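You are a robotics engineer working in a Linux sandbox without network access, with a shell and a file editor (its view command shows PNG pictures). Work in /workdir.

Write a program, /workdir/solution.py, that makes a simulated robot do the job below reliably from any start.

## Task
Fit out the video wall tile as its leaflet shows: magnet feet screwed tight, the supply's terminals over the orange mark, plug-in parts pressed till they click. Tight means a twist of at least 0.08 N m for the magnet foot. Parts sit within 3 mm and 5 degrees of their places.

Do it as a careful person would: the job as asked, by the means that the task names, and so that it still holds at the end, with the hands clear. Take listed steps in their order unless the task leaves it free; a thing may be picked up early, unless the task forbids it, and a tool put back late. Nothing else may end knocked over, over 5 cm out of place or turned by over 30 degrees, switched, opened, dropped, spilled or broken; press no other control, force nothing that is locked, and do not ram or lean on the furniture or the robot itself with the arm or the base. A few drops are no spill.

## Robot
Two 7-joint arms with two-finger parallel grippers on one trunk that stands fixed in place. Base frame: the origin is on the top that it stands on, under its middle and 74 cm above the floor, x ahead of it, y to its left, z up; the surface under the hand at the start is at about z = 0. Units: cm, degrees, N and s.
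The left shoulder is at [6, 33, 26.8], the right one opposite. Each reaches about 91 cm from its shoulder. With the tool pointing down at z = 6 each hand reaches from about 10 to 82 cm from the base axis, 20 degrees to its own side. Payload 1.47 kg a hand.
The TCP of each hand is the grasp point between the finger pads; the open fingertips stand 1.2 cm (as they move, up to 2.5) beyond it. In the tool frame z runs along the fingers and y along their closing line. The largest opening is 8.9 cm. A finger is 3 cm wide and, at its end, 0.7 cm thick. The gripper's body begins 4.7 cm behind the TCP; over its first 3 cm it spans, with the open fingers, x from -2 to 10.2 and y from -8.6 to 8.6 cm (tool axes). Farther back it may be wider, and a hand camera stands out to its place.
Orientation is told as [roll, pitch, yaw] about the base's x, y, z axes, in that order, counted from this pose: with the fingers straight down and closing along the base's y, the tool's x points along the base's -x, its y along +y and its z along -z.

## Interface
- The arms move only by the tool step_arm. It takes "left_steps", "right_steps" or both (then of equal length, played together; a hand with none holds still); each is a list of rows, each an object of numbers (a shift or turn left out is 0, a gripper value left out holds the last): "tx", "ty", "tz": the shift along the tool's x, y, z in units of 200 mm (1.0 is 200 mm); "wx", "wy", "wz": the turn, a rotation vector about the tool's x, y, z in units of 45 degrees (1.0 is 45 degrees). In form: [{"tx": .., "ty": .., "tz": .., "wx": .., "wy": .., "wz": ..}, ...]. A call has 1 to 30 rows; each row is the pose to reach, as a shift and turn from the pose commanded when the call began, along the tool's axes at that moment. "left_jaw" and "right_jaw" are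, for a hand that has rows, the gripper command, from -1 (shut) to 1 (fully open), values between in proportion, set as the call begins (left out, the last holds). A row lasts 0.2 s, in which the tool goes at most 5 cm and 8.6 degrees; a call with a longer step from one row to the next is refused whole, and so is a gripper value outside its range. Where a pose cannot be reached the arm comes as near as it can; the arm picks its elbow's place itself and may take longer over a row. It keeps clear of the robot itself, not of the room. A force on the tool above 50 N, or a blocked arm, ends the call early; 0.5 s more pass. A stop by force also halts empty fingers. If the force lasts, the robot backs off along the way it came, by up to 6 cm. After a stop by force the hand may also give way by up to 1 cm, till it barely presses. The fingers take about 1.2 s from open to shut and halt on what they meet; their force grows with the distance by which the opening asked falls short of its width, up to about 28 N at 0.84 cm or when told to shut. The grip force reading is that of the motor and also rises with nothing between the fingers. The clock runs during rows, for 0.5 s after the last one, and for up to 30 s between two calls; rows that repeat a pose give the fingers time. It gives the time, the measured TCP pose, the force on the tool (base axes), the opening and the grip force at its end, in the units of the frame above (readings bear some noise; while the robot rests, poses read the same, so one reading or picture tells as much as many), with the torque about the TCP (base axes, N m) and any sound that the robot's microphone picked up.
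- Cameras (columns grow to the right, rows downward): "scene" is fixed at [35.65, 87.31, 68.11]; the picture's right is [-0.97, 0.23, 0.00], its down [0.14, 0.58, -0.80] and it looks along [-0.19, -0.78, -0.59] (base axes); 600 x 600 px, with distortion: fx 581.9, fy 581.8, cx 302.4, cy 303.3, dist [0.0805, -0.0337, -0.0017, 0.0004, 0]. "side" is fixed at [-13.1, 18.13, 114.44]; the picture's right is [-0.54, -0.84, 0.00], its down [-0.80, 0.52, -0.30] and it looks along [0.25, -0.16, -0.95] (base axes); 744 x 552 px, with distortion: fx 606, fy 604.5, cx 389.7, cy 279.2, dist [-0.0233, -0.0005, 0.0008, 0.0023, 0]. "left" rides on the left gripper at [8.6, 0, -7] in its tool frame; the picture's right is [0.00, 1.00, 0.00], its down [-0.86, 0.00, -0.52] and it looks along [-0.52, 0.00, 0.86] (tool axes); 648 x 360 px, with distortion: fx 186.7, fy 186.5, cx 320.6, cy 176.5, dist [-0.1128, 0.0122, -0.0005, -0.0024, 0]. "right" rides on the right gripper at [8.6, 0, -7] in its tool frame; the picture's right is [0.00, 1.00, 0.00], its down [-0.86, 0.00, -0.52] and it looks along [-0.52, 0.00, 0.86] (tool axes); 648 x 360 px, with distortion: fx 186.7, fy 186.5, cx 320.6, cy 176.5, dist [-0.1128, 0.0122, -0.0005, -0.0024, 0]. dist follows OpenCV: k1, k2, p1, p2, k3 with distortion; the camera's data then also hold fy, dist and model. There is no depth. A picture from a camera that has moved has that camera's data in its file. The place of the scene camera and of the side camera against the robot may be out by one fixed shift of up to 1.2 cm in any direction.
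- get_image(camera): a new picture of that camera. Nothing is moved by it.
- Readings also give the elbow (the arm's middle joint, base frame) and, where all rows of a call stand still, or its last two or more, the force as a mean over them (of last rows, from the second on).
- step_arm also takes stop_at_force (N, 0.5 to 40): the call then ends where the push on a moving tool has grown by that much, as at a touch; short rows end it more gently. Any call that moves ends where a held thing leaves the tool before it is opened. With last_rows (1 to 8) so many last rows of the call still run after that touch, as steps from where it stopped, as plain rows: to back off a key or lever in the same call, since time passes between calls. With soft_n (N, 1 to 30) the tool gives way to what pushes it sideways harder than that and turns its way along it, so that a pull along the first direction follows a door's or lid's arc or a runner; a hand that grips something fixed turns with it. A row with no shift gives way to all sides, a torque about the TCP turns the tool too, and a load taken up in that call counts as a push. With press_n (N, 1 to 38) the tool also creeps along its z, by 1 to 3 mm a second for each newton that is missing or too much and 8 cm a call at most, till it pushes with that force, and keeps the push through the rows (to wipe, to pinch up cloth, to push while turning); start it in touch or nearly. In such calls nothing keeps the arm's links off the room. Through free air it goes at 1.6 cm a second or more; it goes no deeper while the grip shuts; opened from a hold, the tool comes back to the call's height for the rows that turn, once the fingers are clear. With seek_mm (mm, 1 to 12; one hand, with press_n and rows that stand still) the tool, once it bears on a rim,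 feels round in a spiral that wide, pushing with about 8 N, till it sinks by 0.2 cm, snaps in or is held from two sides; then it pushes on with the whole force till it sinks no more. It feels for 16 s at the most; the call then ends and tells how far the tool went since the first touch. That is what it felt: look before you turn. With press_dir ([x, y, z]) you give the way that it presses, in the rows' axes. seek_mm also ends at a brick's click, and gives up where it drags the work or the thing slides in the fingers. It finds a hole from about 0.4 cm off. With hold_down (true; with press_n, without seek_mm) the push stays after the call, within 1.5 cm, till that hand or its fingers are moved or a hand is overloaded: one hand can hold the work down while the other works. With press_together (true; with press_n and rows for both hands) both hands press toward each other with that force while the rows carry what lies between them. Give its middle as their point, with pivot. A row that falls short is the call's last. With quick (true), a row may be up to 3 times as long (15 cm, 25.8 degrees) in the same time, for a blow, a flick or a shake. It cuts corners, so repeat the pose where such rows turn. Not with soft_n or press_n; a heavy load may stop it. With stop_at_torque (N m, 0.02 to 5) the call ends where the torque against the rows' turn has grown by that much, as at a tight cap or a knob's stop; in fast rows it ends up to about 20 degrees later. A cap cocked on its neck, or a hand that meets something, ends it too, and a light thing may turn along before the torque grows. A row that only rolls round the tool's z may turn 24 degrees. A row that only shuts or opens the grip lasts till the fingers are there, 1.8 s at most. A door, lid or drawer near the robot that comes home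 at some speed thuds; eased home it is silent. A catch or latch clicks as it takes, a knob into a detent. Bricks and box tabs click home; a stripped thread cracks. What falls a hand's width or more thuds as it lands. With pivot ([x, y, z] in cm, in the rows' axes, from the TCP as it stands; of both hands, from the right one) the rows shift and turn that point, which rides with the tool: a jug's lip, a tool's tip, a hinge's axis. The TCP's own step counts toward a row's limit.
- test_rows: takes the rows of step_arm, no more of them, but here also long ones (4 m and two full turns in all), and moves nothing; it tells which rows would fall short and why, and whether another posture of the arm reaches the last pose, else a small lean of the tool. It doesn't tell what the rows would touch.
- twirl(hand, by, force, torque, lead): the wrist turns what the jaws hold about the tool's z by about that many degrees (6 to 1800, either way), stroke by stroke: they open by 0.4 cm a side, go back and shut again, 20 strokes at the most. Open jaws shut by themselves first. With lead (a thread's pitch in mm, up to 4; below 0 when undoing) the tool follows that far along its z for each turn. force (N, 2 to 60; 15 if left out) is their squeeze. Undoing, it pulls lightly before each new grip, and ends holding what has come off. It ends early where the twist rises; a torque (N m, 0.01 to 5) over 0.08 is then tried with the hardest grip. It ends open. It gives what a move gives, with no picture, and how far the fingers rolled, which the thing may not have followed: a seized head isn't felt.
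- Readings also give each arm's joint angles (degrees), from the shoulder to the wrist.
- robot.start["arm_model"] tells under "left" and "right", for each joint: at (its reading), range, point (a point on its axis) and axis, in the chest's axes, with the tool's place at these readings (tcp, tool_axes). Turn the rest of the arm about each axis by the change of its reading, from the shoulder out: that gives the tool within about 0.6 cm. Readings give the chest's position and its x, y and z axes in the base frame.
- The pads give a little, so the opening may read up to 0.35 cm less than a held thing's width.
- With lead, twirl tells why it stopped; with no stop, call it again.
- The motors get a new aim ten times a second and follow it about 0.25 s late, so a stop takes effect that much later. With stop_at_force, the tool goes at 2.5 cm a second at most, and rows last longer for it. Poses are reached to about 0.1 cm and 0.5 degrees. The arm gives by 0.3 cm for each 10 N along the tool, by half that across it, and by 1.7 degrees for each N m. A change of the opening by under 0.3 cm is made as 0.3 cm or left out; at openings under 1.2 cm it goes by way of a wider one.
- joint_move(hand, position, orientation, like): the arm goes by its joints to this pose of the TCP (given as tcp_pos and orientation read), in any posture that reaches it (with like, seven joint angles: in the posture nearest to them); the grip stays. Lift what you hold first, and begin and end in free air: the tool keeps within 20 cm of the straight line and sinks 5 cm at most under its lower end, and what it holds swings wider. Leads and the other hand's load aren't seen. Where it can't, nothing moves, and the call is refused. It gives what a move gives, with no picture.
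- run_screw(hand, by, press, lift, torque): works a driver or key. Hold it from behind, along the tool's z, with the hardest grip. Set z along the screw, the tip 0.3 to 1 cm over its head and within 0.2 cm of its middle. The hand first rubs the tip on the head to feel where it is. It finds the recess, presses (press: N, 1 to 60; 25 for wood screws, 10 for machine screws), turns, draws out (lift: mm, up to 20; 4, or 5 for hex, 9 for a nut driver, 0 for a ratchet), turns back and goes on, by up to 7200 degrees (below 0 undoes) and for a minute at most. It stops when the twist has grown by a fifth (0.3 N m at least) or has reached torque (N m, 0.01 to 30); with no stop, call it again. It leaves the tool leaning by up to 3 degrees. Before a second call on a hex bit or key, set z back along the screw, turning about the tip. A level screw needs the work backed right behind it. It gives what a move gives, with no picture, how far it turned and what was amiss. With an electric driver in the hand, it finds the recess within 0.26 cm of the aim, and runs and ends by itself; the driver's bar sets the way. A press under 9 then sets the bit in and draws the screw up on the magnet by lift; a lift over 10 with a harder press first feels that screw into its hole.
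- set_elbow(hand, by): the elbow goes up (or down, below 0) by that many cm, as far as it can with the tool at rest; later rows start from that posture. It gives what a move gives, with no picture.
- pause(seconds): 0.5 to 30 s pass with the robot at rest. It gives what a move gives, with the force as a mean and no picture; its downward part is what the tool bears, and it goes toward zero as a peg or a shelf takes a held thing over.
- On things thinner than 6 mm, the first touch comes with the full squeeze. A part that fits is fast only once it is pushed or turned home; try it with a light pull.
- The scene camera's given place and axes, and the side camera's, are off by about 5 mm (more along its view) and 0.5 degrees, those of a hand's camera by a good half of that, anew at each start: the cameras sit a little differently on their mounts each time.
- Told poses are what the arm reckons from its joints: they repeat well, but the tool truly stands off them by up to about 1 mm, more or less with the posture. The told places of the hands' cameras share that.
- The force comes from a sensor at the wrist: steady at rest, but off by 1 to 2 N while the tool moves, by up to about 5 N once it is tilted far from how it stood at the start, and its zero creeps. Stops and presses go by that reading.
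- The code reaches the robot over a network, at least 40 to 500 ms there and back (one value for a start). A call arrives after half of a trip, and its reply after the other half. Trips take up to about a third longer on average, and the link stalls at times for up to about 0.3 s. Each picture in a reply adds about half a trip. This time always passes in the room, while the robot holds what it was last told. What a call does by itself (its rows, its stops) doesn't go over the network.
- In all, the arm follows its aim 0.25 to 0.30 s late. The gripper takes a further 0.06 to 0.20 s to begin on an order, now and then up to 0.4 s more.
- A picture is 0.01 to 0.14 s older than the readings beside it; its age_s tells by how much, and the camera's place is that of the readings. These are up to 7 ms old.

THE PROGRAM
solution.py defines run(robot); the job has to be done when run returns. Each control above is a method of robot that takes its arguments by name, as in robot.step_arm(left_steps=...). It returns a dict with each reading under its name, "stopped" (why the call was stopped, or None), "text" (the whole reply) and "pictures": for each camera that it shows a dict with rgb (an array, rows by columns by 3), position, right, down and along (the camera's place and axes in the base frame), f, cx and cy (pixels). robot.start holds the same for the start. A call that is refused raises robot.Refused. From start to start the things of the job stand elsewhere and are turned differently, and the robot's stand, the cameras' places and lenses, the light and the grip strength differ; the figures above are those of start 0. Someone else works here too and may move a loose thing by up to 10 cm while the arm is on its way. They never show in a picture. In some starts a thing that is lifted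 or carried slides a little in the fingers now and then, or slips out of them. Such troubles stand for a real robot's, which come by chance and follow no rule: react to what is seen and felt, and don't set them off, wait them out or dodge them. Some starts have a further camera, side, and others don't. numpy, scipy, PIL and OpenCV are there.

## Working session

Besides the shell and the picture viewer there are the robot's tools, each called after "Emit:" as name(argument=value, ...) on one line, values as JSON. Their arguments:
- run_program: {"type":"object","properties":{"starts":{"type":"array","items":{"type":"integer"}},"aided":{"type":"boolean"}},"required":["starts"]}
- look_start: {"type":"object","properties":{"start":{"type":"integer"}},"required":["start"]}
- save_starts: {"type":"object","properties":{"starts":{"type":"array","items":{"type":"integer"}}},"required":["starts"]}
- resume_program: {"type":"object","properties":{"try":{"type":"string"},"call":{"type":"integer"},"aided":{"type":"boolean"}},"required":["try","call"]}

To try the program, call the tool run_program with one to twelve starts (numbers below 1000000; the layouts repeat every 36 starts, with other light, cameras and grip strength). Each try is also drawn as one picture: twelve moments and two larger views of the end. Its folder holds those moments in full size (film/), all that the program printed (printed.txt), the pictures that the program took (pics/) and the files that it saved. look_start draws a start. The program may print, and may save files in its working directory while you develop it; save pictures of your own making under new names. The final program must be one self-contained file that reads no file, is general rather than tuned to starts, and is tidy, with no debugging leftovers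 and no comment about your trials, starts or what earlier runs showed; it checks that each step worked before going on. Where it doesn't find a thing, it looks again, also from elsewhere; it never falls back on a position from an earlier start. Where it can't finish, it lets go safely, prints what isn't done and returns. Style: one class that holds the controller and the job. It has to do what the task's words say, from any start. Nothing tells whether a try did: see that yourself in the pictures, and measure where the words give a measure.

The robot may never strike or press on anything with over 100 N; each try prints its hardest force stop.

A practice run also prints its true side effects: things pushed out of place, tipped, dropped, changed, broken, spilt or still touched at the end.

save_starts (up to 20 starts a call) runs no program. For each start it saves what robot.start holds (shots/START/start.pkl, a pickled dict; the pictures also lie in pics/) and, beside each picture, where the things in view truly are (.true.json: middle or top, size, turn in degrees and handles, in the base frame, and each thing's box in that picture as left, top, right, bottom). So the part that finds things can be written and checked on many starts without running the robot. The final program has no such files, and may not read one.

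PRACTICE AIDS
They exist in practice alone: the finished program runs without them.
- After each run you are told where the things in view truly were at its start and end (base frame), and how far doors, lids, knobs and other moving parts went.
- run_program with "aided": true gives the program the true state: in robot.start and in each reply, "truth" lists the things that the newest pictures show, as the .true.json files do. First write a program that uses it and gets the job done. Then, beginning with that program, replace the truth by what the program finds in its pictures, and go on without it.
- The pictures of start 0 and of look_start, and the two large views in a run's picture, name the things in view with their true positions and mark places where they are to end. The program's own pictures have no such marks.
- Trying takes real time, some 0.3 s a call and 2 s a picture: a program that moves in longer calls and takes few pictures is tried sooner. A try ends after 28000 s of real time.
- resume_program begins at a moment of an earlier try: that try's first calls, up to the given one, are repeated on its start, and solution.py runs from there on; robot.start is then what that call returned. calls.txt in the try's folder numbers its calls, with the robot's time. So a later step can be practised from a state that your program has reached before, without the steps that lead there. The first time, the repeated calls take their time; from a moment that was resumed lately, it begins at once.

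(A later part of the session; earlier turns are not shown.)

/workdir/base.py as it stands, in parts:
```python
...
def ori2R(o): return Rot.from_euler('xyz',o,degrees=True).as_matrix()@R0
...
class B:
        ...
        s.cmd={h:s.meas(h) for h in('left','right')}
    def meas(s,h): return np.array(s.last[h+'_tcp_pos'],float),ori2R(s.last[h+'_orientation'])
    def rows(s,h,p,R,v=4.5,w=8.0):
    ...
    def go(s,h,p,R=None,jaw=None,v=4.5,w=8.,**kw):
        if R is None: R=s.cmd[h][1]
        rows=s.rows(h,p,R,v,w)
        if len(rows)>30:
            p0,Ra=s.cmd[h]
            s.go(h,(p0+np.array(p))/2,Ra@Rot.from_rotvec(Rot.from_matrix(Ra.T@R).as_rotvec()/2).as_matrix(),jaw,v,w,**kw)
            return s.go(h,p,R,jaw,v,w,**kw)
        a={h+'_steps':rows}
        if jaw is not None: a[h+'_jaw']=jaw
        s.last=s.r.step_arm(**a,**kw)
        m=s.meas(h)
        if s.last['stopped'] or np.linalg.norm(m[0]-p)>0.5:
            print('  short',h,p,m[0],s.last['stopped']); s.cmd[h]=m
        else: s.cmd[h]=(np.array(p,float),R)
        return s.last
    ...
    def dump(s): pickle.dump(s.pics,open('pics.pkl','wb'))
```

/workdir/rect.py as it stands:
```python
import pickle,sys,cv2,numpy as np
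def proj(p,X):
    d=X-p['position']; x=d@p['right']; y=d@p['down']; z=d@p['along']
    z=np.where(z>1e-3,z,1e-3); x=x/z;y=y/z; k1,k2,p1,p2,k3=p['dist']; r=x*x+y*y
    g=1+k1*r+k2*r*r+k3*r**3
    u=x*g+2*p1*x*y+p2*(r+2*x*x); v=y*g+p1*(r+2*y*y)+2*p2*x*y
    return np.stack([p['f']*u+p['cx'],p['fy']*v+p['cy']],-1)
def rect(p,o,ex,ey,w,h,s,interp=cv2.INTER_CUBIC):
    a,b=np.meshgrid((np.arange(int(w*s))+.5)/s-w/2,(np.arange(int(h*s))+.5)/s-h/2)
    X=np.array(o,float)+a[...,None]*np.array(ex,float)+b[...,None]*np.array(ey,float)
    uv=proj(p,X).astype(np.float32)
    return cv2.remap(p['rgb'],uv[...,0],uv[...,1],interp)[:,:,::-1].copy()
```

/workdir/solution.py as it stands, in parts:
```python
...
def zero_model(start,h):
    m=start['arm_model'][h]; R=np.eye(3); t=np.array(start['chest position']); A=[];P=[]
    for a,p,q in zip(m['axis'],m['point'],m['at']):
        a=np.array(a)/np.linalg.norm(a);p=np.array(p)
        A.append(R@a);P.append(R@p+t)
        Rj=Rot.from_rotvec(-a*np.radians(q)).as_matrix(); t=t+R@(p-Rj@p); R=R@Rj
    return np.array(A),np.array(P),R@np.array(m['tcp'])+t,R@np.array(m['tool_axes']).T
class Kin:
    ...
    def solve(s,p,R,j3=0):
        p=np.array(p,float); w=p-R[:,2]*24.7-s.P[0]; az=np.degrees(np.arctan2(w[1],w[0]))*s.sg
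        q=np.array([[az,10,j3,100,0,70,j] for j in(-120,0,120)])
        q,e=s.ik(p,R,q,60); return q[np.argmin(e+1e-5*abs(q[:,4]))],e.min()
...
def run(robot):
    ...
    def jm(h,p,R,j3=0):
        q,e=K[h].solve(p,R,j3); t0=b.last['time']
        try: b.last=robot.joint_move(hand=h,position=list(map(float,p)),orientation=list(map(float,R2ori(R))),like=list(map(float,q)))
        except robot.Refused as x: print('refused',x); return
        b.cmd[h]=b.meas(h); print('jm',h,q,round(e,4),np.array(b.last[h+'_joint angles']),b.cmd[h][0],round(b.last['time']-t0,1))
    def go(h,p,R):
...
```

View /workdir/v/a.png

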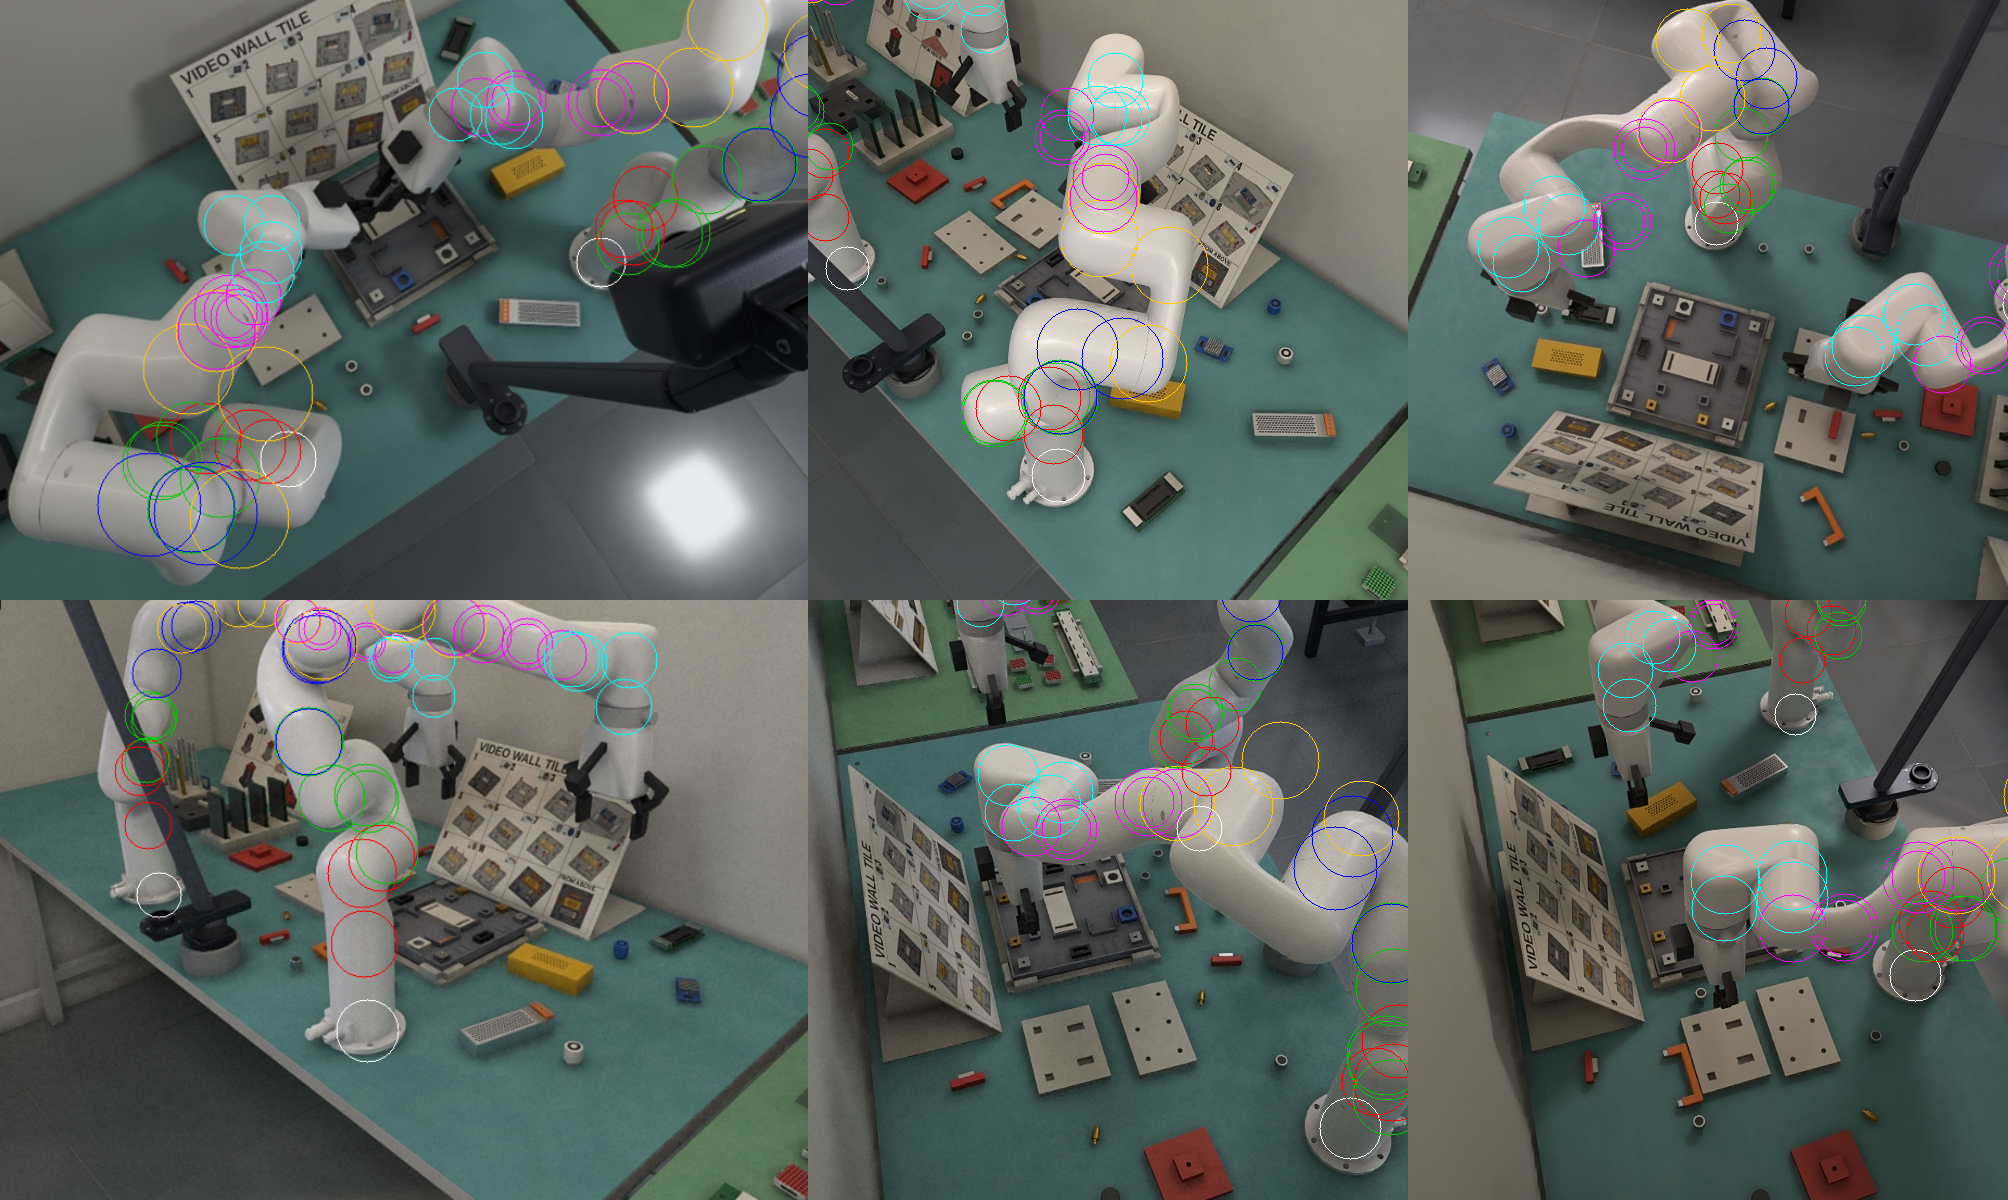

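```bash
cd /workdir; mkdir -p src
cat > src/a_head.py <<'E'
"""Fits out the video wall tile in the order of its leaflet.

Units are cm, degrees and N. Poses are 4 x 4 matrices in the robot's base frame.
"""
import itertools
from types import SimpleNamespace as Record

import cv2
import numpy as np
from scipy import ndimage
from scipy.spatial.transform import Rotation

HANDS = ("right", "left")
OTHER = {"left": "right", "right": "left"}
OPEN = 8.88
DOWN = np.diag([-1.0, 1.0, -1.0])

# Capsules of the right arm at zero joint angles, from its shoulder: link, two ends, radius.
LINKS = (
    (0, (0, 0, -23), (0, 0, -11), 4.8), (1, (0, 0, -8), (0, 0, 0), 4.8), (1, (0, 3, 0), (0, 5, 0), 4.8),
    (2, (0, 9, 0), (0, 9, 9), 4.6), (2, (0, 5, 11), (0, 0, 11), 4.6), (2, (0, 0, 15), (0, 0, 19), 4.6),
    (3, (2, 0, 23), (5.2, 0, 29.3), 4.5), (4, (5.2, -5, 29.3), (5.2, -9, 29.3), 4.5),
    (4, (2.5, -9, 33), (-2.5, -8, 39), 4.2), (4, (-2.5, -3, 39), (-2.5, 0, 40), 4.2),
    (5, (-2.5, 0, 44), (-2.5, 0, 49), 4.1), (5, (-2.5, -3, 53), (-2.5, -6.5, 59), 2.8),
    (5, (-2.5, -5, 63.5), (-2.5, 1.5, 63.5), 4.0), (6, (-6, 1, 63.5), (-10.1, 0, 63), 4.0),
    (6, (-10.1, 0, 66.5), (-10.1, 0, 70.5), 4.0))
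# Spheres of the gripper's body and camera in the tool frame.
HAND_BODY = np.array(
    [(0, y, -7.2, 2.7) for y in (-2.8, 0, 2.8)] + [(0, y, z, 3.7) for y in (-1.8, 1.8) for z in (-11, -14)]
    + [(-4, 0, -10.8, 2.5), (9.2, 0, -8.2, 2.1), (6.6, 0, -10.8, 1.2), (0, 4.6, -17, 1.6), (0, -4.6, -17, 1.6)])
# Spheres of the trunk between the arms.
TRUNK = np.array([(0, 0, 2, 5.2), (0, 0, 6, 4.6), (5.5, 0, 9.5, 3.2), (-6, 0, 9, 4.2)]
                 + [(-0.19 * z + 2, 0, z, 2.8) for z in range(12, 92, 4)])


def rot(axis, degrees):
    """Rotation matrix about 'x', 'y', 'z' or a vector."""
    vector = np.eye(3)["xyz".index(axis)] if isinstance(axis, str) else unit(axis)
    return Rotation.from_rotvec(vector * np.radians(degrees)).as_matrix()


def unit(vector):
    vector = np.asarray(vector, float)
    return vector / np.maximum(np.linalg.norm(vector, axis=-1, keepdims=True), 1e-12)


def pose(place=(0, 0, 0), turn=None):
    matrix = np.eye(4)
    matrix[:3, 3] = place
    if turn is not None:
        matrix[:3, :3] = turn
    return matrix


def flat(x, y, z, yaw):
    return pose((x, y, z), rot("z", yaw))


def axes(x, z):
    """Rotation matrix with the given x and z axes."""
    return np.column_stack([unit(x), np.cross(unit(z), unit(x)), unit(z)])


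def inv(matrix):
    return pose(-matrix[:3, 3] @ matrix[:3, :3], matrix[:3, :3].T)


def carry(matrix, points):
    return np.asarray(points, float) @ matrix[:3, :3].T + matrix[:3, 3]


def twist(step):
    """Pose from a shift and a rotation vector in radians."""
    return pose(step[:3], Rotation.from_rotvec(step[3:]).as_matrix())


def gap(first, second):
    """Distance and angle between two poses."""
    cosine = (np.trace(first[:3, :3].T @ second[:3, :3]) - 1) / 2
    return np.linalg.norm(first[:3, 3] - second[:3, 3]), np.degrees(np.arccos(np.clip(cosine, -1, 1)))


def heading(vector):
    return np.degrees(np.arctan2(vector[1], vector[0]))


def tip_depth(width):
    """How far the fingertips stand beyond the TCP at an opening."""
    return 2.54 - 0.0235 * (width - 1.5) ** 2


def finger_spheres(width):
    tip, inner = tip_depth(width), width / 2
    one = [(x, inner + 0.35, tip - 0.3, 0.36) for x in np.linspace(-1.3, 1.3, 6)]
    one += [(x, inner + 0.62, tip - z, 0.68) for x in (-0.95, 0, 0.95) for z in (1.35, 2.3, 3.3)]
    one += [(x, inner + 0.8, tip - 4.7, 0.95) for x in (-0.6, 0.6)]
    one += [(0, inner + 2.4, tip - 5.8, 1.2), (0, min(inner + 4.2, 7.6), tip - 7.4, 1.2)]
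    return np.vstack([one, np.array(one) * (1, -1, 1, 1)])


def block(frame, low, high):
    """An obstacle: the box between two corners of a frame."""
    low, high = np.array(low, float), np.array(high, float)
    return inv(frame @ pose((low + high) / 2)), np.abs(high - low) / 2


def box_distances(points, blocks):
    """Signed distance of each point to the nearest block."""
    flat_points = points.reshape(-1, 3)
    nearest = np.full(len(flat_points), 99.0)
    for to_box, half in blocks:
        beyond = np.abs(carry(to_box, flat_points)) - half
        inside = np.minimum(np.maximum(np.maximum(beyond[:, 0], beyond[:, 1]), beyond[:, 2]), 0)
        np.maximum(beyond, 0, out=beyond)
        np.minimum(nearest, np.sqrt(np.einsum("ij,ij->i", beyond, beyond)) + inside, out=nearest)
    return nearest.reshape(points.shape[:-1])


def sphere_gaps(centres, radii, others, other_radii):
    """Smallest gap between two sets of spheres, for each of n postures."""
    square = ((centres ** 2).sum(-1)[..., None] + (others ** 2).sum(-1)[..., None, :]
              - 2 * centres @ np.swapaxes(others, -1, -2))
    return (np.sqrt(np.maximum(square, 0)) - radii[:, None] - other_radii).min(axis=(-1, -2))

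E
cat > src/f_motion.py <<'E'
    # ------------------------------------------------------------------ kinematics

    def read_arm(self, hand):
        """The arm's joint axes and spheres, turned back to zero joint angles."""
        model = self.state["arm_model"][hand]
        frame = pose(self.state["chest position"], np.array(self.state["chest axes"]).T)
        directions, points = [], []
        for axis, point, angle in zip(model["axis"], model["point"], model["at"]):
            directions.append(frame[:3, :3] @ unit(axis))
            points.append(carry(frame, point))
            frame = frame @ pose(point) @ pose(turn=rot(axis, -angle)) @ pose(-np.array(point))
        tool = frame @ pose(model["tcp"], Rotation.from_matrix(np.array(model["tool_axes"]).T).as_matrix())
        mirror = np.array([1, 1 if hand == "right" else -1, 1])
        balls = np.array([(*(points[0] + centre * mirror), radius, link) for link, first, last, radius in LINKS
                          for centre in np.linspace(first, last, 2 + (np.linalg.norm(np.subtract(first, last)) > 6))])
        cross = np.array([np.cross(np.eye(3), axis) for axis in directions])
        return Record(axes=np.array(directions), points=np.array(points), tool=tool, cross=cross,
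                      limits=np.array(model["range"]), balls=balls[:, :4], links=balls[:, 4].astype(int))

    def link_frames(self, hand, joints):
        arm = self.arms[hand]
        angles = np.radians(np.atleast_2d(joints))[..., None, None]
        steps = np.zeros(angles.shape[:2] + (4, 4))
        steps[..., :3, :3] = np.eye(3) + np.sin(angles) * arm.cross + (1 - np.cos(angles)) * (arm.cross @ arm.cross)
        steps[..., :3, 3] = arm.points - (steps[..., :3, :3] @ arm.points[..., None])[..., 0]
        steps[..., 3, 3] = 1
        frames = np.tile(np.eye(4), (len(steps), 8, 1, 1))
        for joint in range(7):
            frames[:, joint + 1] = frames[:, joint] @ steps[:, joint]
        return frames

    def forward(self, hand, joints):
        return self.link_frames(hand, joints)[:, 7] @ self.arms[hand].tool

    def inverse(self, hand, goals, joints, rounds=30):
        """Joint angles for tool poses, from seeds; also tells which were reached within the joints' ranges."""
        arm = self.arms[hand]
        goals = np.broadcast_to(goals, (len(joints), 4, 4))
        joints, missed = np.array(joints, float), np.ones(len(joints))
        mobility = np.array([1, 1, 0.12, 1, 1, 1, 1])
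        busy = np.arange(len(joints))
        for _ in range(rounds):
            frames = self.link_frames(hand, joints[busy])
            tool = frames[:, 7] @ arm.tool
            turn = goals[busy, :3, :3] @ tool[:, :3, :3].transpose(0, 2, 1)
            error = np.c_[(goals[busy, :3, 3] - tool[:, :3, 3]) / 30, Rotation.from_matrix(turn).as_rotvec()]
            missed[busy] = np.linalg.norm(error, axis=1)
            direction = (frames[:, :7, :3, :3] @ arm.axes[..., None])[..., 0]
            point = (frames[:, :7, :3, :3] @ arm.points[..., None])[..., 0] + frames[:, :7, :3, 3]
            lever = np.cross(direction, tool[:, None, :3, 3] - point) / 30
            jacobian = np.concatenate([lever, direction], 2) * mobility[:, None]
            error *= np.minimum(1, 0.6 / np.maximum(missed[busy], 1e-9))[:, None]
            square = jacobian.transpose(0, 2, 1) @ jacobian + 0.002 * np.eye(6)
            joints[busy] += np.degrees((jacobian @ np.linalg.solve(square, error[..., None]))[..., 0]) * mobility
            joints[busy, :6] = np.clip(joints[busy, :6], arm.limits[:6, 0] + 4, arm.limits[:6, 1] - 4)
            busy = busy[missed[busy] > 1e-3]
            if not len(busy):
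                break
        joints[:, 6] = (joints[:, 6] + 180) % 360 - 180
        return joints, (missed < 3e-3) & (np.abs(joints[:, 6]) < arm.limits[6, 1] - 12)

    def postures(self, hand, goals, swivel=0.0):
        """Elbow-up joint angles for tool poses."""
        arm, goals = self.arms[hand], np.reshape(goals, (-1, 4, 4))
        wrist = goals[:, :3, 3] - 24.7 * goals[:, :3, 2] - arm.points[0]
        sense = np.sign(arm.axes[0, 2])
        reach = np.hypot(wrist[:, 0], wrist[:, 1])
        seeds = np.tile([0, 0, swivel, 0, 0, 65.0, 0], (len(goals), 1))
        seeds[:, 0] = sense * heading(wrist.T)
        seeds[:, 1] = np.interp(reach, (20, 70), (-45, 50))
        seeds[:, 3] = np.interp(reach, (20, 70), (165, 60))
        unrolled = self.forward(hand, seeds)[:, :3, :3].transpose(0, 2, 1) @ goals[:, :3, :3]
        seeds[:, 6] = sense * np.degrees(np.arctan2(unrolled[:, 1, 0] - unrolled[:, 0, 1],
                                                    unrolled[:, 0, 0] + unrolled[:, 1, 1]))
        return self.inverse(hand, goals, seeds)

    def strain(self, joints):
        """How awkward postures are: near a joint's end, stretched out or with a straight wrist."""
        joints = np.abs(np.atleast_2d(joints))
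        return (np.maximum(joints[:, 6] - 125, 0) / 35 + np.maximum(joints[:, 3] - 160, 0) / 15
                + np.maximum(55 - joints[:, 3], 0) / 20 + np.maximum(30 - joints[:, 5], 0) / 15
                + joints[:, 2] / 90 + np.maximum(joints[:, 4] - 100, 0) / 40)

    # ------------------------------------------------------------------ clearance

    def hand_spheres(self, hand, width=None):
        """Spheres in the tool frame of the gripper and of what it holds."""
        balls = [finger_spheres(self.width(hand) if width is None else width), HAND_BODY + (0, 0, 0, 0.4)]
        part = self.held[hand]
        if part is not None:
            own = part.kind.balls
            balls.append(np.c_[carry(part.in_hand, own[:, :3]), own[:, 3]])
        return np.vstack(balls)

    def arm_spheres(self, hand, joints, width=None):
        """Centres, radii and link numbers of all spheres of an arm; the hand counts as link 7."""
        arm, own = self.arms[hand], self.hand_spheres(hand, width)
        points = np.vstack([arm.balls[:, :3], carry(arm.tool, own[:, :3])])
        links = np.r_[arm.links, [7] * len(own)]
        frames = self.link_frames(hand, joints)[:, links]
        centres = (frames[..., :3, :3] @ points[..., None])[..., 0] + frames[..., :3, 3]
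        return centres, np.r_[arm.balls[:, 3], own[:, 3]], links

    def robot_clearance(self, hand, joints, width=None, other=None):
        """Gap between an arm and itself, the trunk and the other arm (at its present or at given joint angles)."""
        centres, radii, links = self.arm_spheres(hand, joints, width)
        far, far_radii, _ = self.arm_spheres(OTHER[hand], self.joints(OTHER[hand]) if other is None else other)
        moving, outer, inner = links >= 2, links >= 5, links <= 2
        return np.minimum.reduce([
            sphere_gaps(centres[:, moving], radii[moving], far, far_radii),
            sphere_gaps(centres[:, moving], radii[moving], TRUNK[:, :3], TRUNK[:, 3]),
            sphere_gaps(centres[:, outer], radii[outer], centres[:, inner], radii[inner])])

    def room_clearance(self, hand, joints, blocks, width=None):
        centres, radii, links = self.arm_spheres(hand, joints, width)
        moving = links >= 3
        return (box_distances(centres[:, moving], blocks) - (radii + (links < 7))[moving]).min(axis=1)

    def clearance(self, hand, joints, blocks, width=None):
        return np.minimum(self.room_clearance(hand, joints, blocks, width), self.robot_clearance(hand, joints, width))

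    # ------------------------------------------------------------------ moving

    def joints(self, hand):
        return np.array(self.state[hand + "_joint angles"], float)

    def tool(self, hand):
        turn = Rotation.from_euler("xyz", self.state[hand + "_orientation"], degrees=True).as_matrix()
        return pose(self.state[hand + "_tcp_pos"], turn @ DOWN)

    def width(self, hand):
        return float(self.state[hand + "_width"])

    def force(self, hand):
        return np.array(self.state[hand + "_wrist_force"], float)

    def call(self, name, **arguments):
        self.state = getattr(self.robot, name)(**arguments)
        return self.state

    def rows(self, hand, goal, speed, turn_speed=7.5):
        """Rows of a straight move from the measured pose; speeds are per row."""
        step = inv(self.tool(hand)) @ goal
        shift, turn = step[:3, 3], Rotation.from_matrix(step[:3, :3]).as_rotvec(degrees=True)
        count = int(np.clip(np.ceil(max(np.linalg.norm(shift) / speed, np.linalg.norm(turn) / turn_speed)), 1, 28))
        values = np.r_[shift / 20, turn / 45]
        return [dict(zip(("tx", "ty", "tz", "wx", "wy", "wz"), map(float, values * row / count)))
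                for row in range(1, count + 1)]

    def glide(self, hand, goal, speed=3.0, opening=None, **options):
        """A straight move; tells whether the tool arrived."""
        options[hand + "_steps"] = self.rows(hand, goal, speed)
        if opening is not None:
            options[hand + "_jaw"] = float(np.clip(2 * opening / OPEN - 1, -1, 1))
        stopped = self.call("step_arm", **options)["stopped"]
        distance, angle = gap(self.tool(hand), goal)
        return not stopped and distance < 0.3 and angle < 2

    def can_glide(self, hand, *goals):
        steps = [self.rows(hand, goal, np.inf, np.inf)[-1] for goal in goals]
        return "fall short" not in self.robot.test_rows(**{hand + "_steps": steps})["text"]

    def set_jaws(self, hand, opening):
        self.call("step_arm", **{hand + "_steps": [{}], hand + "_jaw": float(np.clip(2 * opening / OPEN - 1, -1, 1))})

    def route(self, hand, goal, blocks):
        """Postures to pass through on straight lines in joint space, or None."""
        start = self.joints(hand)
        ends = self.clearance(hand, np.array([start, goal]), blocks)

        def clear(first, second):
            line = np.linspace(first, second, 3 + int(np.abs((second - first) * (1, 1, .5, .7, .4, .4, .2)).max() / 2.5))
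            line = line[1:-1]
            tools = self.forward(hand, np.vstack([line, start, goal]))
            away = [np.linalg.norm(tools[:-2, :3, 3] - end[:3, 3], axis=1) for end in tools[-2:]]
            need = np.minimum.reduce([np.full(len(line), 2.2), ends[0] - 0.5 + 0.15 * away[0],
                                      ends[1] - 0.5 + 0.15 * away[1]])
            return (all((self.clearance(hand, line[first_row::4], blocks) >= need[first_row::4]).all()
                        for first_row in range(min(4, len(line)))) and (tools[:-2, 2, 2] < 0.3).all())

        if clear(start, goal):
            return [goal]
        raised = [pose((0, 0, up)) @ tool for tool in self.forward(hand, np.array([start, goal])) for up in (6, 14)]
        lifted, reached = self.inverse(hand, np.array(raised), np.repeat([start, goal], 2, axis=0))
        share = self.random.uniform(-0.15, 1.15, (260, 1))
        extra = start + share * (goal - start) + self.random.normal(size=(260, 7)) * (22, 18, 6, 18, 12, 16, 50)
        limits = self.arms[hand].limits
        nodes = np.vstack([lifted[reached], np.clip(extra, limits[:, 0] + 12, limits[:, 1] - 8)])
        nodes = nodes[self.clearance(hand, nodes, blocks) > 2.2][:70]
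        nodes = np.vstack([start, goal, nodes])
        length = np.linalg.norm((nodes[:, None] - nodes) * (1, 1, 1, 1, .6, .6, .3), axis=2) + 25
        checked = set()
        for _ in range(400):
            cost, before = csgraph.dijkstra(length, indices=0, return_predecessors=True)
            if cost[1] > 1e4:
                break
            path = [1]
            while path[-1]:
                path.append(before[path[-1]])
            for leg in zip(path[1:], path):
                if leg not in checked and not clear(*nodes[list(leg)]):
                    length[leg] = length[leg[::-1]] = 1e5
                    break
                checked.add(leg)
            else:
                return list(nodes[path[-2::-1]])
        return None

    def hop(self, hand, first, second, goal=None):
        """Goes by the joints, in halves where the tool would swing far off the straight line."""
        line = self.forward(hand, np.linspace(first, second, 9))
        places = line[:, :3, 3]
        swing = np.linalg.norm(places - np.linspace(places[0], places[-1], 9), axis=1).max()
        if swing > 12 or places[:, 2].min() < min(places[0, 2], places[-1, 2]) - 3:
            middle = (first + second) / 2
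            return self.hop(hand, first, middle) and self.hop(hand, middle, second, goal)
        goal = line[-1] if goal is None else goal
        angles = Rotation.from_matrix(goal[:3, :3] @ DOWN).as_euler("xyz", degrees=True)
        try:
            reply = self.call("joint_move", hand=hand, position=goal[:3, 3].tolist(), orientation=angles.tolist(),
                              like=second.tolist())
        except self.robot.Refused as refusal:
            self.log("refused", hand, goal[:3, 3], second, refusal)
            return False
        if reply["stopped"] or np.abs(self.joints(hand) - second).max() > 12:
            self.log("hop off", hand, reply["stopped"], self.joints(hand), second)
        return not reply["stopped"] and gap(self.tool(hand), goal)[0] < 1

    def travel(self, hand, joints, goal=None):
        """Takes an arm to a posture in free air, clear of the room; the other arm makes way if it has to."""
        blocks = self.obstacles()
        for attempt in range(3):
            path = self.route(hand, joints, blocks) if self.robot_clearance(hand, joints)[0] > 0 else None
            if path and all(self.hop(hand, self.joints(hand), node, goal if node is path[-1] else None)
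                            for node in path):
                return True
            if attempt == 0 and self.parked[OTHER[hand]] is None:
                self.park(OTHER[hand])
        return False
E
python3 - <<'E'
import pickle,numpy as np,sys
sys.path.insert(0,'/workdir')
from base import ori2R
np.set_printoptions(precision=4,suppress=True)
P=pickle.load(open('/workdir/runs/004_start0/pics.pkl','rb'))
for p in P[::3]:
    R=ori2R(p['rd']['right_orientation']);t=np.array(p['rd']['right_tcp_pos'])
    print(R.T@(p['position']-t),R.T@p['along'],R.T@p['right'],p['age_s'])
for s in range(0,36,5):
    d=pickle.load(open(f'/workdir/shots/{s}/start.pkl','rb'))
    for h in('left','right'):
        p=d['pictures'][h];R=ori2R(d[h+'_orientation']);t=np.array(d[h+'_tcp_pos'])
        print(s,h,R.T@(p['position']-t),R.T@p['along'],p['f'],p['cx'],p['cy'],p['dist'],p['rgb'].shape)
E
```

```text
[ 8.7176 -0.0476 -7.0853] [-0.5162 -0.0007  0.8564] [-0.0005  1.      0.0004] 0.046
[ 8.634  -0.054  -7.1754] [-0.5172  0.0003  0.8559] [0.0005 1.     0.    ] 0.047
[ 8.6416 -0.059  -7.1689] [-0.5188  0.0022  0.8549] [ 0.0012  1.     -0.0019] 0.052
[ 8.6583 -0.0639 -7.1317] [-0.5178 -0.0003  0.8555] [0.0006 1.     0.0008] 0.056
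[ 8.6489 -0.0922 -7.1495] [-0.5176 -0.0016  0.8556] [-0.0005  1.      0.0016] 0.04
[ 8.7539 -0.0387 -7.0908] [-0.5166 -0.0003  0.8563] [0.0012 1.     0.0011] 0.028
0 left [ 8.59  0.01 -7.03] [-0.5173  0.0003  0.8558] 186.7 320.6 176.5 [-0.1128  0.0122 -0.0005 -0.0024  0.    ] (360, 648, 3)
0 right [ 8.74 -0.08 -7.12] [-0.5175  0.      0.8557] 186.7 320.6 176.5 [-0.1128  0.0122 -0.0005 -0.0024  0.    ] (360, 648, 3)
5 left [ 8.66 -0.01 -7.05] [-0.5176 -0.0004  0.8557] 186.7 320.6 176.5 [-0.1128  0.0122 -0.0005 -0.0024  0.    ] (360, 648, 3)
5 right [ 8.5376  0.09   -7.1249] [-0.5178 -0.0011  0.8555] 186.7 320.6 176.5 [-0.1128  0.0122 -0.0005 -0.0024  0.    ] (360, 648, 3)
10 left [ 8.61  0.01 -7.02] [-0.5178 -0.0002  0.8556] 186.7 320.6 176.5 [-0.1128  0.0122 -0.0005 -0.0024  0.    ] (360, 648, 3)
10 right [ 8.5798 -0.0799 -7.08  ] [-0.5183 -0.0003  0.8553] 186.7 320.6 176.5 [-0.1128  0.0122 -0.0005 -0.0024  0.    ] (360, 648, 3)
15 left [ 8.6679  0.0397 -7.0251] [-0.5174 -0.0007  0.8558] 186.7 320.6 176.5 [-0.1128  0.0122 -0.0005 -0.0024  0.    ] (360, 648, 3)
15 right [ 8.5299 -0.0573 -7.1099] [-0.5178  0.0001  0.8555] 186.7 320.6 176.5 [-0.1128  0.0122 -0.0005 -0.0024  0.    ] (360, 648, 3)
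20 left [ 8.6499 -0.0651 -7.05  ] [-0.5158  0.0005  0.8567] 186.7 320.6 176.5 [-0.1128  0.0122 -0.0005 -0.0024  0.    ] (360, 648, 3)
20 right [ 8.62  0.13 -7.13] [-0.5165  0.0005  0.8563] 186.7 320.6 176.5 [-0.1128  0.0122 -0.0005 -0.0024  0.    ] (360, 648, 3)
25 left [ 8.56  0.01 -7.  ] [-0.5169  0.      0.8561] 186.7 320.6 176.5 [-0.1128  0.0122 -0.0005 -0.0024  0.    ] (360, 648, 3)
25 right [ 8.6375 -0.0851 -7.0951] [-0.5164  0.0003  0.8564] 186.7 320.6 176.5 [-0.1128  0.0122 -0.0005 -0.0024  0.    ] (360, 648, 3)
30 left [ 8.65 -0.02 -7.01] [-0.5169  0.      0.856 ] 186.7 320.6 176.5 [-0.1128  0.0122 -0.0005 -0.0024  0.    ] (360, 648, 3)
30 right [ 8.6802  0.0849 -7.09  ] [-0.5164  0.0004  0.8564] 186.7 320.6 176.5 [-0.1128  0.0122 -0.0005 -0.0024  0.    ] (360, 648, 3)
35 left [ 8.5824  0.045  -7.045 ] [-0.5185  0.0015  0.8551] 186.7 320.6 176.5 [-0.1128  0.0122 -0.0005 -0.0024  0.    ] (360, 648, 3)
35 right [ 8.69 -0.1  -7.1 ] [-0.5182  0.0014  0.8552] 186.7 320.6 176.5 [-0.1128  0.0122 -0.0005 -0.0024  0.    ] (360, 648, 3)
```

```bash
cd /workdir; sed -i 's/^from scipy import ndimage/from scipy import ndimage\nfrom scipy.sparse import csgraph/' src/a_head.py
cat > tilefit.py <<'E'
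import pickle,sys
exec(open('src/a_head.py').read())
from rect import proj
from scipy.optimize import least_squares
np.set_printoptions(precision=3,suppress=True,linewidth=160)
P=pickle.load(open('runs/004_start0/pics.pkl','rb'))[13:]+pickle.load(open('runs/005_start0/pics.pkl','rb'))[:4]
def tool(p):
    s=p['rd'];h=p['cam'];return pose(s[h+'_tcp_pos'],Rotation.from_euler('xyz',s[h+'_orientation'],degrees=True).as_matrix()@DOWN)
def cam(p,mode): 
    if mode: return tool(p)@pose((8.65,0,-7.1),axes((0,1,0),(-.5175,0,.8557)))
    return pose(p['position'],np.c_[p['right'],p['down'],p['along']])
def view(p,T): return dict(p,position=T[:3,3],right=T[:3,0],down=T[:3,1],along=T[:3,2])
W=np.ones(3)/3**.5;B=unit([-1,0,1.3]);Y=unit([1,.3,-1.3])
# name, shape, u,v,hu,hv,z, w, mirror u
F=[('boss','r',10.5,10.5,1.1,1.1,2.4,W,1),('bosshole','c',10.5,10.5,.3,.3,2.4,-W,1),('pin','r',11,5.2,1,1,2.4,Y,0),('pinhole','c',11,5.2,.35,.35,2.4,-W,0),('hub','r',1.1,0,2.25,5.25,2.4,W,0),('slot','r',1.1,3.85,1.75,.25,2.4,-W,0),
('conn','r',-10.5,4.5,1.65,1.65,2.4,W,0),('connhole','c',-10.5,4.5,1,1,2.4,-W,0),('mark','r',-5.3,-6.3,2,.6,1.7,unit([1,0,-1]),0),('hhole','r',7.1,4.3,.62,.62,2.4,-W,0),('lhole','r',0,10.5,1.3,.55,2.2,-W,0)]
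def samples(x):
    X=[];N=[];Wv=[];I=[]
    for i,(f,(u,v,hu,hv,z)) in enumerate(zip(F,x.reshape(-1,5))):
        if f[3]==0: v=0
        for su in((1,-1) if f[8] else(1,)):
          for sv in((1,-1) if f[3] and f[0]!='mark' else(1,)):
            if f[1]=='c': a=np.linspace(0,2*np.pi,12,endpoint=False); n=np.c_[np.cos(a),np.sin(a)]; q=n*hu
            else:
                q=[];n=[]
                for s in(1,-1):
                    for t in np.linspace(-.7,.7,2+int(f[5]*2)): q.append((s*hu,t*hv));n.append((s,0))
                    for t in np.linspace(-.7,.7,2+int(f[4]*2)): q.append((t*hu,s*hv));n.append((0,s))
                q=np.array(q);n=np.array(n)
            X.append(np.c_[q+(u*su,v*sv),np.full(len(q),z)]);N.append(np.c_[n,np.zeros(len(n))]);Wv+=[B if f[0] in('conn',) and sv>0 else f[7]]*len(q);I+=[i]*len(q)
    return np.vstack(X)+(31.5,-4,0),np.vstack(N),np.array(Wv),np.array(I)
for mode in(0,1):
  x=np.r_[np.zeros(6),np.array([f[2:7] for f in F]).ravel()];x0=x.copy()
  for it,r in enumerate((4,3,2,2)):
    X,N,Wv,I=samples(x[6:]);M=[]
    for p in P:
        v=view(p,cam(p,mode)@twist(x[:6]));uv=proj(v,X);t=unit(proj(v,X+.01*np.cross((0,0,1),N))-uv);n=t[:,::-1]*(1,-1);n*=np.sign((n*(proj(v,X+.01*N)-uv)).sum(1))[:,None]
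        s=np.arange(-r-.5,r+.6,.5);g=(uv[:,None]+n[:,None]*s[:,None]).astype(np.float32)
        c=(cv2.remap(cv2.GaussianBlur(p['rgb'].astype(np.float32),(0,0),.6),g[...,0],g[...,1],cv2.INTER_CUBIC)*Wv[:,None]).sum(2)
        d=c[:,:-2]-c[:,2:];k=d.argmax(1);ok=(k>0)&(k<d.shape[1]-1);k=np.clip(k,1,d.shape[1]-2);a,b,cc=(d[np.arange(len(k)),k+j] for j in(-1,0,1))
        off=s[k+1]+.25*(a-cc)/np.minimum(a-2*b+cc,-1e-6);ok&=(b>5)&(uv[:,1]>5)&(uv[:,1]<235)&(abs(uv[:,0]-320)<250)
        M.append((ok,(uv+n*off[:,None])[ok],n[ok]))
    def res(x):
        X=samples(x[6:])[0]
        return np.concatenate([((proj(view(p,cam(p,mode)@twist(x[:6])),X[ok])-m)*n).sum(1) for p,(ok,m,n) in zip(P,M)]+[(x-x0)*.05])
    o=least_squares(res,x,loss='cauchy',f_scale=.3,max_nfev=15);x=o.x
  print('mode',mode,'median res',np.median(abs(o.fun)),x[:3],np.degrees(x[3:6]))
  for f,a in zip(F,x[6:].reshape(-1,5)): print('  ',f[0],a)
  if mode==0: pickle.dump([view(p,cam(p,mode)@twist(x[:6])) for p in P],open('v/tileviews.pkl','wb'))
E
python3 tilefit.py
```

```text
mode 0 median res 0.1954254790361949 [-0.05   0.087  0.073] [-0.286 -0.164  0.254]
   boss [10.483 10.494  1.106  1.099  2.383]
   bosshole [10.486 10.443  0.266  0.3    2.359]
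   pin [11.046  5.114  1.015  0.983  2.298]
   pinhole [11.062  5.117  0.37   0.35   2.131]
   hub [ 1.349 -0.     2.104  5.223  3.263]
   slot [1.099 3.908 1.785 0.246 2.503]
   conn [-10.545   4.523   1.649   1.656   2.576]
   connhole [-10.588   4.456   1.056   1.      2.228]
   mark [-5.28  -6.094  1.874  0.612  2.69 ]
   hhole [7.095 4.276 0.633 0.631 2.342]
   lhole [-0.008 10.568  1.579  0.559  2.052]
mode 1 median res 0.22489499982371128 [-0.111 -0.002  0.181] [-0.2   -0.174  0.221]
   boss [10.321 10.335  1.066  1.058  2.784]
   bosshole [10.428 10.402  0.25   0.3    2.325]
   pin [11.099  5.112  1.026  0.985  2.078]
   pinhole [11.076  5.13   0.37   0.35   1.987]
   hub [1.362 0.    2.111 5.226 3.126]
   slot [1.127 3.922 1.796 0.248 2.418]
   conn [-10.409   4.531   1.597   1.589   2.865]
   connhole [-10.55    4.443   1.045   1.      2.15 ]
   mark [-5.249 -6.096  1.899  0.613  2.572]
   hhole [7.116 4.284 0.638 0.633 2.2  ]
   lhole [ 0.007 10.458  1.597  0.545  2.021]
```

```bash
cd /workdir; cat > src/e_class.py <<'E'

class TileFitter:
    """Finds the tile and its parts with the hand cameras and fits them one after the other."""

    def __init__(self, robot):
        self.robot = robot
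        self.state = robot.start
        self.random = np.random.default_rng(0)
        self.arms = {hand: self.read_arm(hand) for hand in HANDS}
        self.held = dict.fromkeys(HANDS)
        self.parked = dict.fromkeys(HANDS)
        self.tile = None

    def log(self, *words):
        print(f"[{self.state['time']:.0f} s]", *words)

E
cat > build.py <<'E'
import sys,glob
src=''.join(open(f).read() for f in sorted(glob.glob('/workdir/src/*.py')))
open('/workdir/core.py','w').write(src)
if len(sys.argv)>1: src+='\n'+open('/workdir/dev.py').read()+'\n'+open(sys.argv[1]).read()
open('/workdir/solution.py','w').write(src)
compile(src,'solution.py','exec')
E
cat > dev.py <<'E'
import pickle,time as _time
np.set_printoptions(precision=2,suppress=True,linewidth=170)
class Dev(TileFitter):
    def __init__(s,robot):
        s.pics=[]; super().__init__(robot)
    def snap(s,cam,tag=''):
        r=s.robot.get_image(camera=cam); p=r['pictures'][cam]
        s.pics.append(dict(p,tag=tag,cam=cam,truth=r.get('truth'),rd={k:v for k,v in s.state.items() if k not in('pictures','truth')}))
        return p
    def dump(s): pickle.dump(s.pics,open('pics.pkl','wb'))
    def goto(s,h,T,margin=1):
        q,ok=s.postures(h,T)
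        c=s.clearance(h,q,s.obstacles())[0]
        if not ok[0] or c<margin: s.log('skip',h,T[:3,3],ok,c,q); return False
        r=s.travel(h,q[0],T)
        if not r: s.log('travel failed',h,T[:3,3])
        return r
def down(x,y,z,yaw=0,pitch=0): return pose((x,y,z),rot('z',yaw)@rot('y',pitch)@DOWN)
E
cat > job.py <<'E'
class J(Dev):
    def obstacles(s):
        T=flat(31.5,-4,0,0)
        return [block(np.eye(4),(-99,-200,-9),(200,200,0)),block(T,(36.5,-200,0),(50,200,200)),block(T,(-14,-14,0),(14,14,3.6)),
                block(T@pose((15.5,0,0),rot('y',30)),(0,-22,0),(12,22,31)),block(T,(-20,58,0),(40,120,26))]
    def park(s,h): pass
def run(robot):
    s=J(robot)
    s.goto('left',down(20,65,35,60))
    h='right'
    for u,v in((-6,-6),(-6,6),(6,6),(6,-6)):
        for yaw in(20,110,200,290):
            t=np.array([31.5+u,-4+v,0])+rot('z',yaw)@[3,0,0]
            if s.goto(h,down(t[0],t[1],8.5,yaw)): s.call('pause',seconds=.5); s.snap(h)
    s.set_jaws(h,0)
    for name,u,v,yaw in(('table',-18,0,90),('floor',7,0,90),('boss',-10.2,-9.9,90),('rim',0,-12.6,180),('hub',1.1,0,90),('conn',-10.3,-4.5,90),('cradle',-5.4,-7.3,180),('guide',1.1,-6.3,180),('lock',0,-10.3,180),('hs',7.1,-4.3,90),('pin',10.7,-5.2,90),('fix',-13.2,-10.5,90)):
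        T=down(31.5+u,-4+v,8,yaw)
        if s.goto(h,T):
            s.glide(h,down(31.5+u,-4+v,6.6,yaw))
            s.glide(h,down(31.5+u,-4+v,2.3,yaw),speed=.16,stop_at_force=2)
            s.call('pause',seconds=.5); print(name,s.tool(h)[2,3]-2.47,s.force(h)); s.glide(h,T)
    s.dump()
E
python3 build.py job.py
```

```text
(no output)
```

Emit:
run_program(starts=[0], aided=true)

```text
start 0: the program ran to its end; ended at 152 s after 103 calls; force stops 2, the hardest at 50 N; side effects: none; picture: runs/009_start0/film.png
truly, at the start (base frame, cm): power supply middle [3.6, -16.5, 1.5], turned 55.0 degrees; hub cover middle [27.8, -31.1, 1.5], turned -95.0 degrees; magnet foot middle [54.5, 21.3, 1.2], turned -119.0 degrees; magnet foot middle [8.3, 16.2, 1.2], turned -174.0 degrees; magnet foot middle [29.8, 23.0, 1.2], turned -123.0 degrees; magnet foot middle [13.2, 16.2, 1.2], turned -156.0 degrees; locating pin middle [17.2, 34.8, 0.7], turned 54.0 degrees; locating pin middle [10.6, 24.3, 0.7], turned -157.0 degrees; side lock middle [46.0, 33.7, 0.8], turned -79.0 degrees; side lock middle [13.2, 1.1, 0.8], turned -3.0 degrees; power inlet middle [39.2, -37.2, 1.4], turned -96.0 degrees; power outlet middle [40.0, -26.7, 1.4], turned 93.0 degrees; carrying handle middle [34.1, 34.1, 0.7], turned -15.0 degrees; hub board middle [60.3, -36.9, 0.9], turned -52.0 degrees; receiving card middle [38.5, -48.6, 0.8], turned 37.0 degrees; tile leaflet middle [57.1, -3.9, 13.3], turned -90.0 degrees
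truly, at the end (base frame, cm): power supply middle [3.6, -16.5, 1.5], turned 55.0 degrees; hub cover middle [27.8, -31.1, 1.5], turned -95.0 degrees; magnet foot middle [54.5, 21.3, 1.2], turned -119.0 degrees; magnet foot middle [8.3, 16.2, 1.2], turned -174.0 degrees; magnet foot middle [29.8, 23.0, 1.2], turned -123.0 degrees; magnet foot middle [13.2, 16.2, 1.2], turned -156.0 degrees; locating pin middle [17.2, 34.8, 0.7], turned 54.0 degrees; locating pin middle [10.6, 24.3, 0.7], turned -157.0 degrees; side lock middle [46.0, 33.7, 0.8], turned -79.0 degrees; side lock middle [13.2, 1.1, 0.8], turned -3.0 degrees; power inlet middle [39.2, -37.2, 1.4], turned -96.0 degrees; power outlet middle [40.0, -26.7, 1.4], turned 93.0 degrees; carrying handle middle [34.1, 34.1, 0.7], turned -15.0 degrees; hub board middle [60.3, -36.9, 0.9], turned -52.0 degrees; receiving card middle [38.5, -48.6, 0.8], turned 37.0 degrees; video wall tile middle [31.5, -4.0, 2.2], turned -90.0 degrees
[0 s] skip left [20. 65. 35.] [False] 7.679910677860135 [[-66.4  -24.83  -0.   120.91  -0.    83.92 173.62]]
[56 s] skip right [40.32 -8.97  8.5 ] [False] 3.5799107607089495 [[  35.01    4.09    0.    138.45    0.     37.45 -165.  ]]
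[72 s] skip right [13.5 -4.   8. ] [False] 2.0875053879030245 [[ 75.5  -17.02   0.   162.17   0.    34.84 165.49]]
floor 2.39 [ 0.2  0.4 -0.2]
boss 3.39 [0.4 0.4 0. ]
rim 3.0100000000000002 [ 0.3  0.2 -0.2]
hub 2.9899999999999998 [0.4 0.1 0. ]
conn 3.4 [0.4 0.2 0.1]
cradle 3.35 [ 0.5  0.5 -0.1]
guide 3.6299999999999994 [ 0.5 -0.1  0.1]
lock 3.4 [0.3 0.2 0. ]
hs 3.4 [ 0.1 -0.1  0.3]
pin 3.39 [ 0.1  0.2 -0.2]
fix 2.8399999999999994 [-0.2  0.1  0.2]
```

```bash
cd /workdir; cat runs/009_start0/printed.txt
```

```text
[0 s] skip left [20. 65. 35.] [False] 7.679910677860135 [[-66.4  -24.83  -0.   120.91  -0.    83.92 173.62]]
[56 s] skip right [40.32 -8.97  8.5 ] [False] 3.5799107607089495 [[  35.01    4.09    0.    138.45    0.     37.45 -165.  ]]
[72 s] skip right [13.5 -4.   8. ] [False] 2.0875053879030245 [[ 75.5  -17.02   0.   162.17   0.    34.84 165.49]]
floor 2.39 [ 0.2  0.4 -0.2]
boss 3.39 [0.4 0.4 0. ]
rim 3.0100000000000002 [ 0.3  0.2 -0.2]
hub 2.9899999999999998 [0.4 0.1 0. ]
conn 3.4 [0.4 0.2 0.1]
cradle 3.35 [ 0.5  0.5 -0.1]
guide 3.6299999999999994 [ 0.5 -0.1  0.1]
lock 3.4 [0.3 0.2 0. ]
hs 3.4 [ 0.1 -0.1  0.3]
pin 3.39 [ 0.1  0.2 -0.2]
fix 2.8399999999999994 [-0.2  0.1  0.2]
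```

```bash
cd /workdir; sed -n '44,66p' runs/009_start0/calls.txt | cut -c1-260; grep -n -i "stop" runs/009_start0/calls.txt | cut -c1-200 | head -20
```

```text
44 69.7 s pause
45 69.9 s get_image
46 71.9 s step_arm
47 76.8 s joint_move
48 77.6 s step_arm
49 81.0 s step_arm
50 82.0 s pause
51 83.1 s step_arm
52 84.8 s joint_move
53 85.6 s step_arm
54 87.5 s step_arm
55 88.5 s pause
56 89.3 s step_arm
57 91.7 s joint_move
58 93.2 s joint_move
59 94.0 s step_arm
60 96.4 s step_arm
61 97.5 s pause
62 98.3 s step_arm
63 100.2 s joint_move
64 102.0 s joint_move
65 102.9 s step_arm
66 105.3 s step_arm
```

View /workdir/runs/009_start0/film.png

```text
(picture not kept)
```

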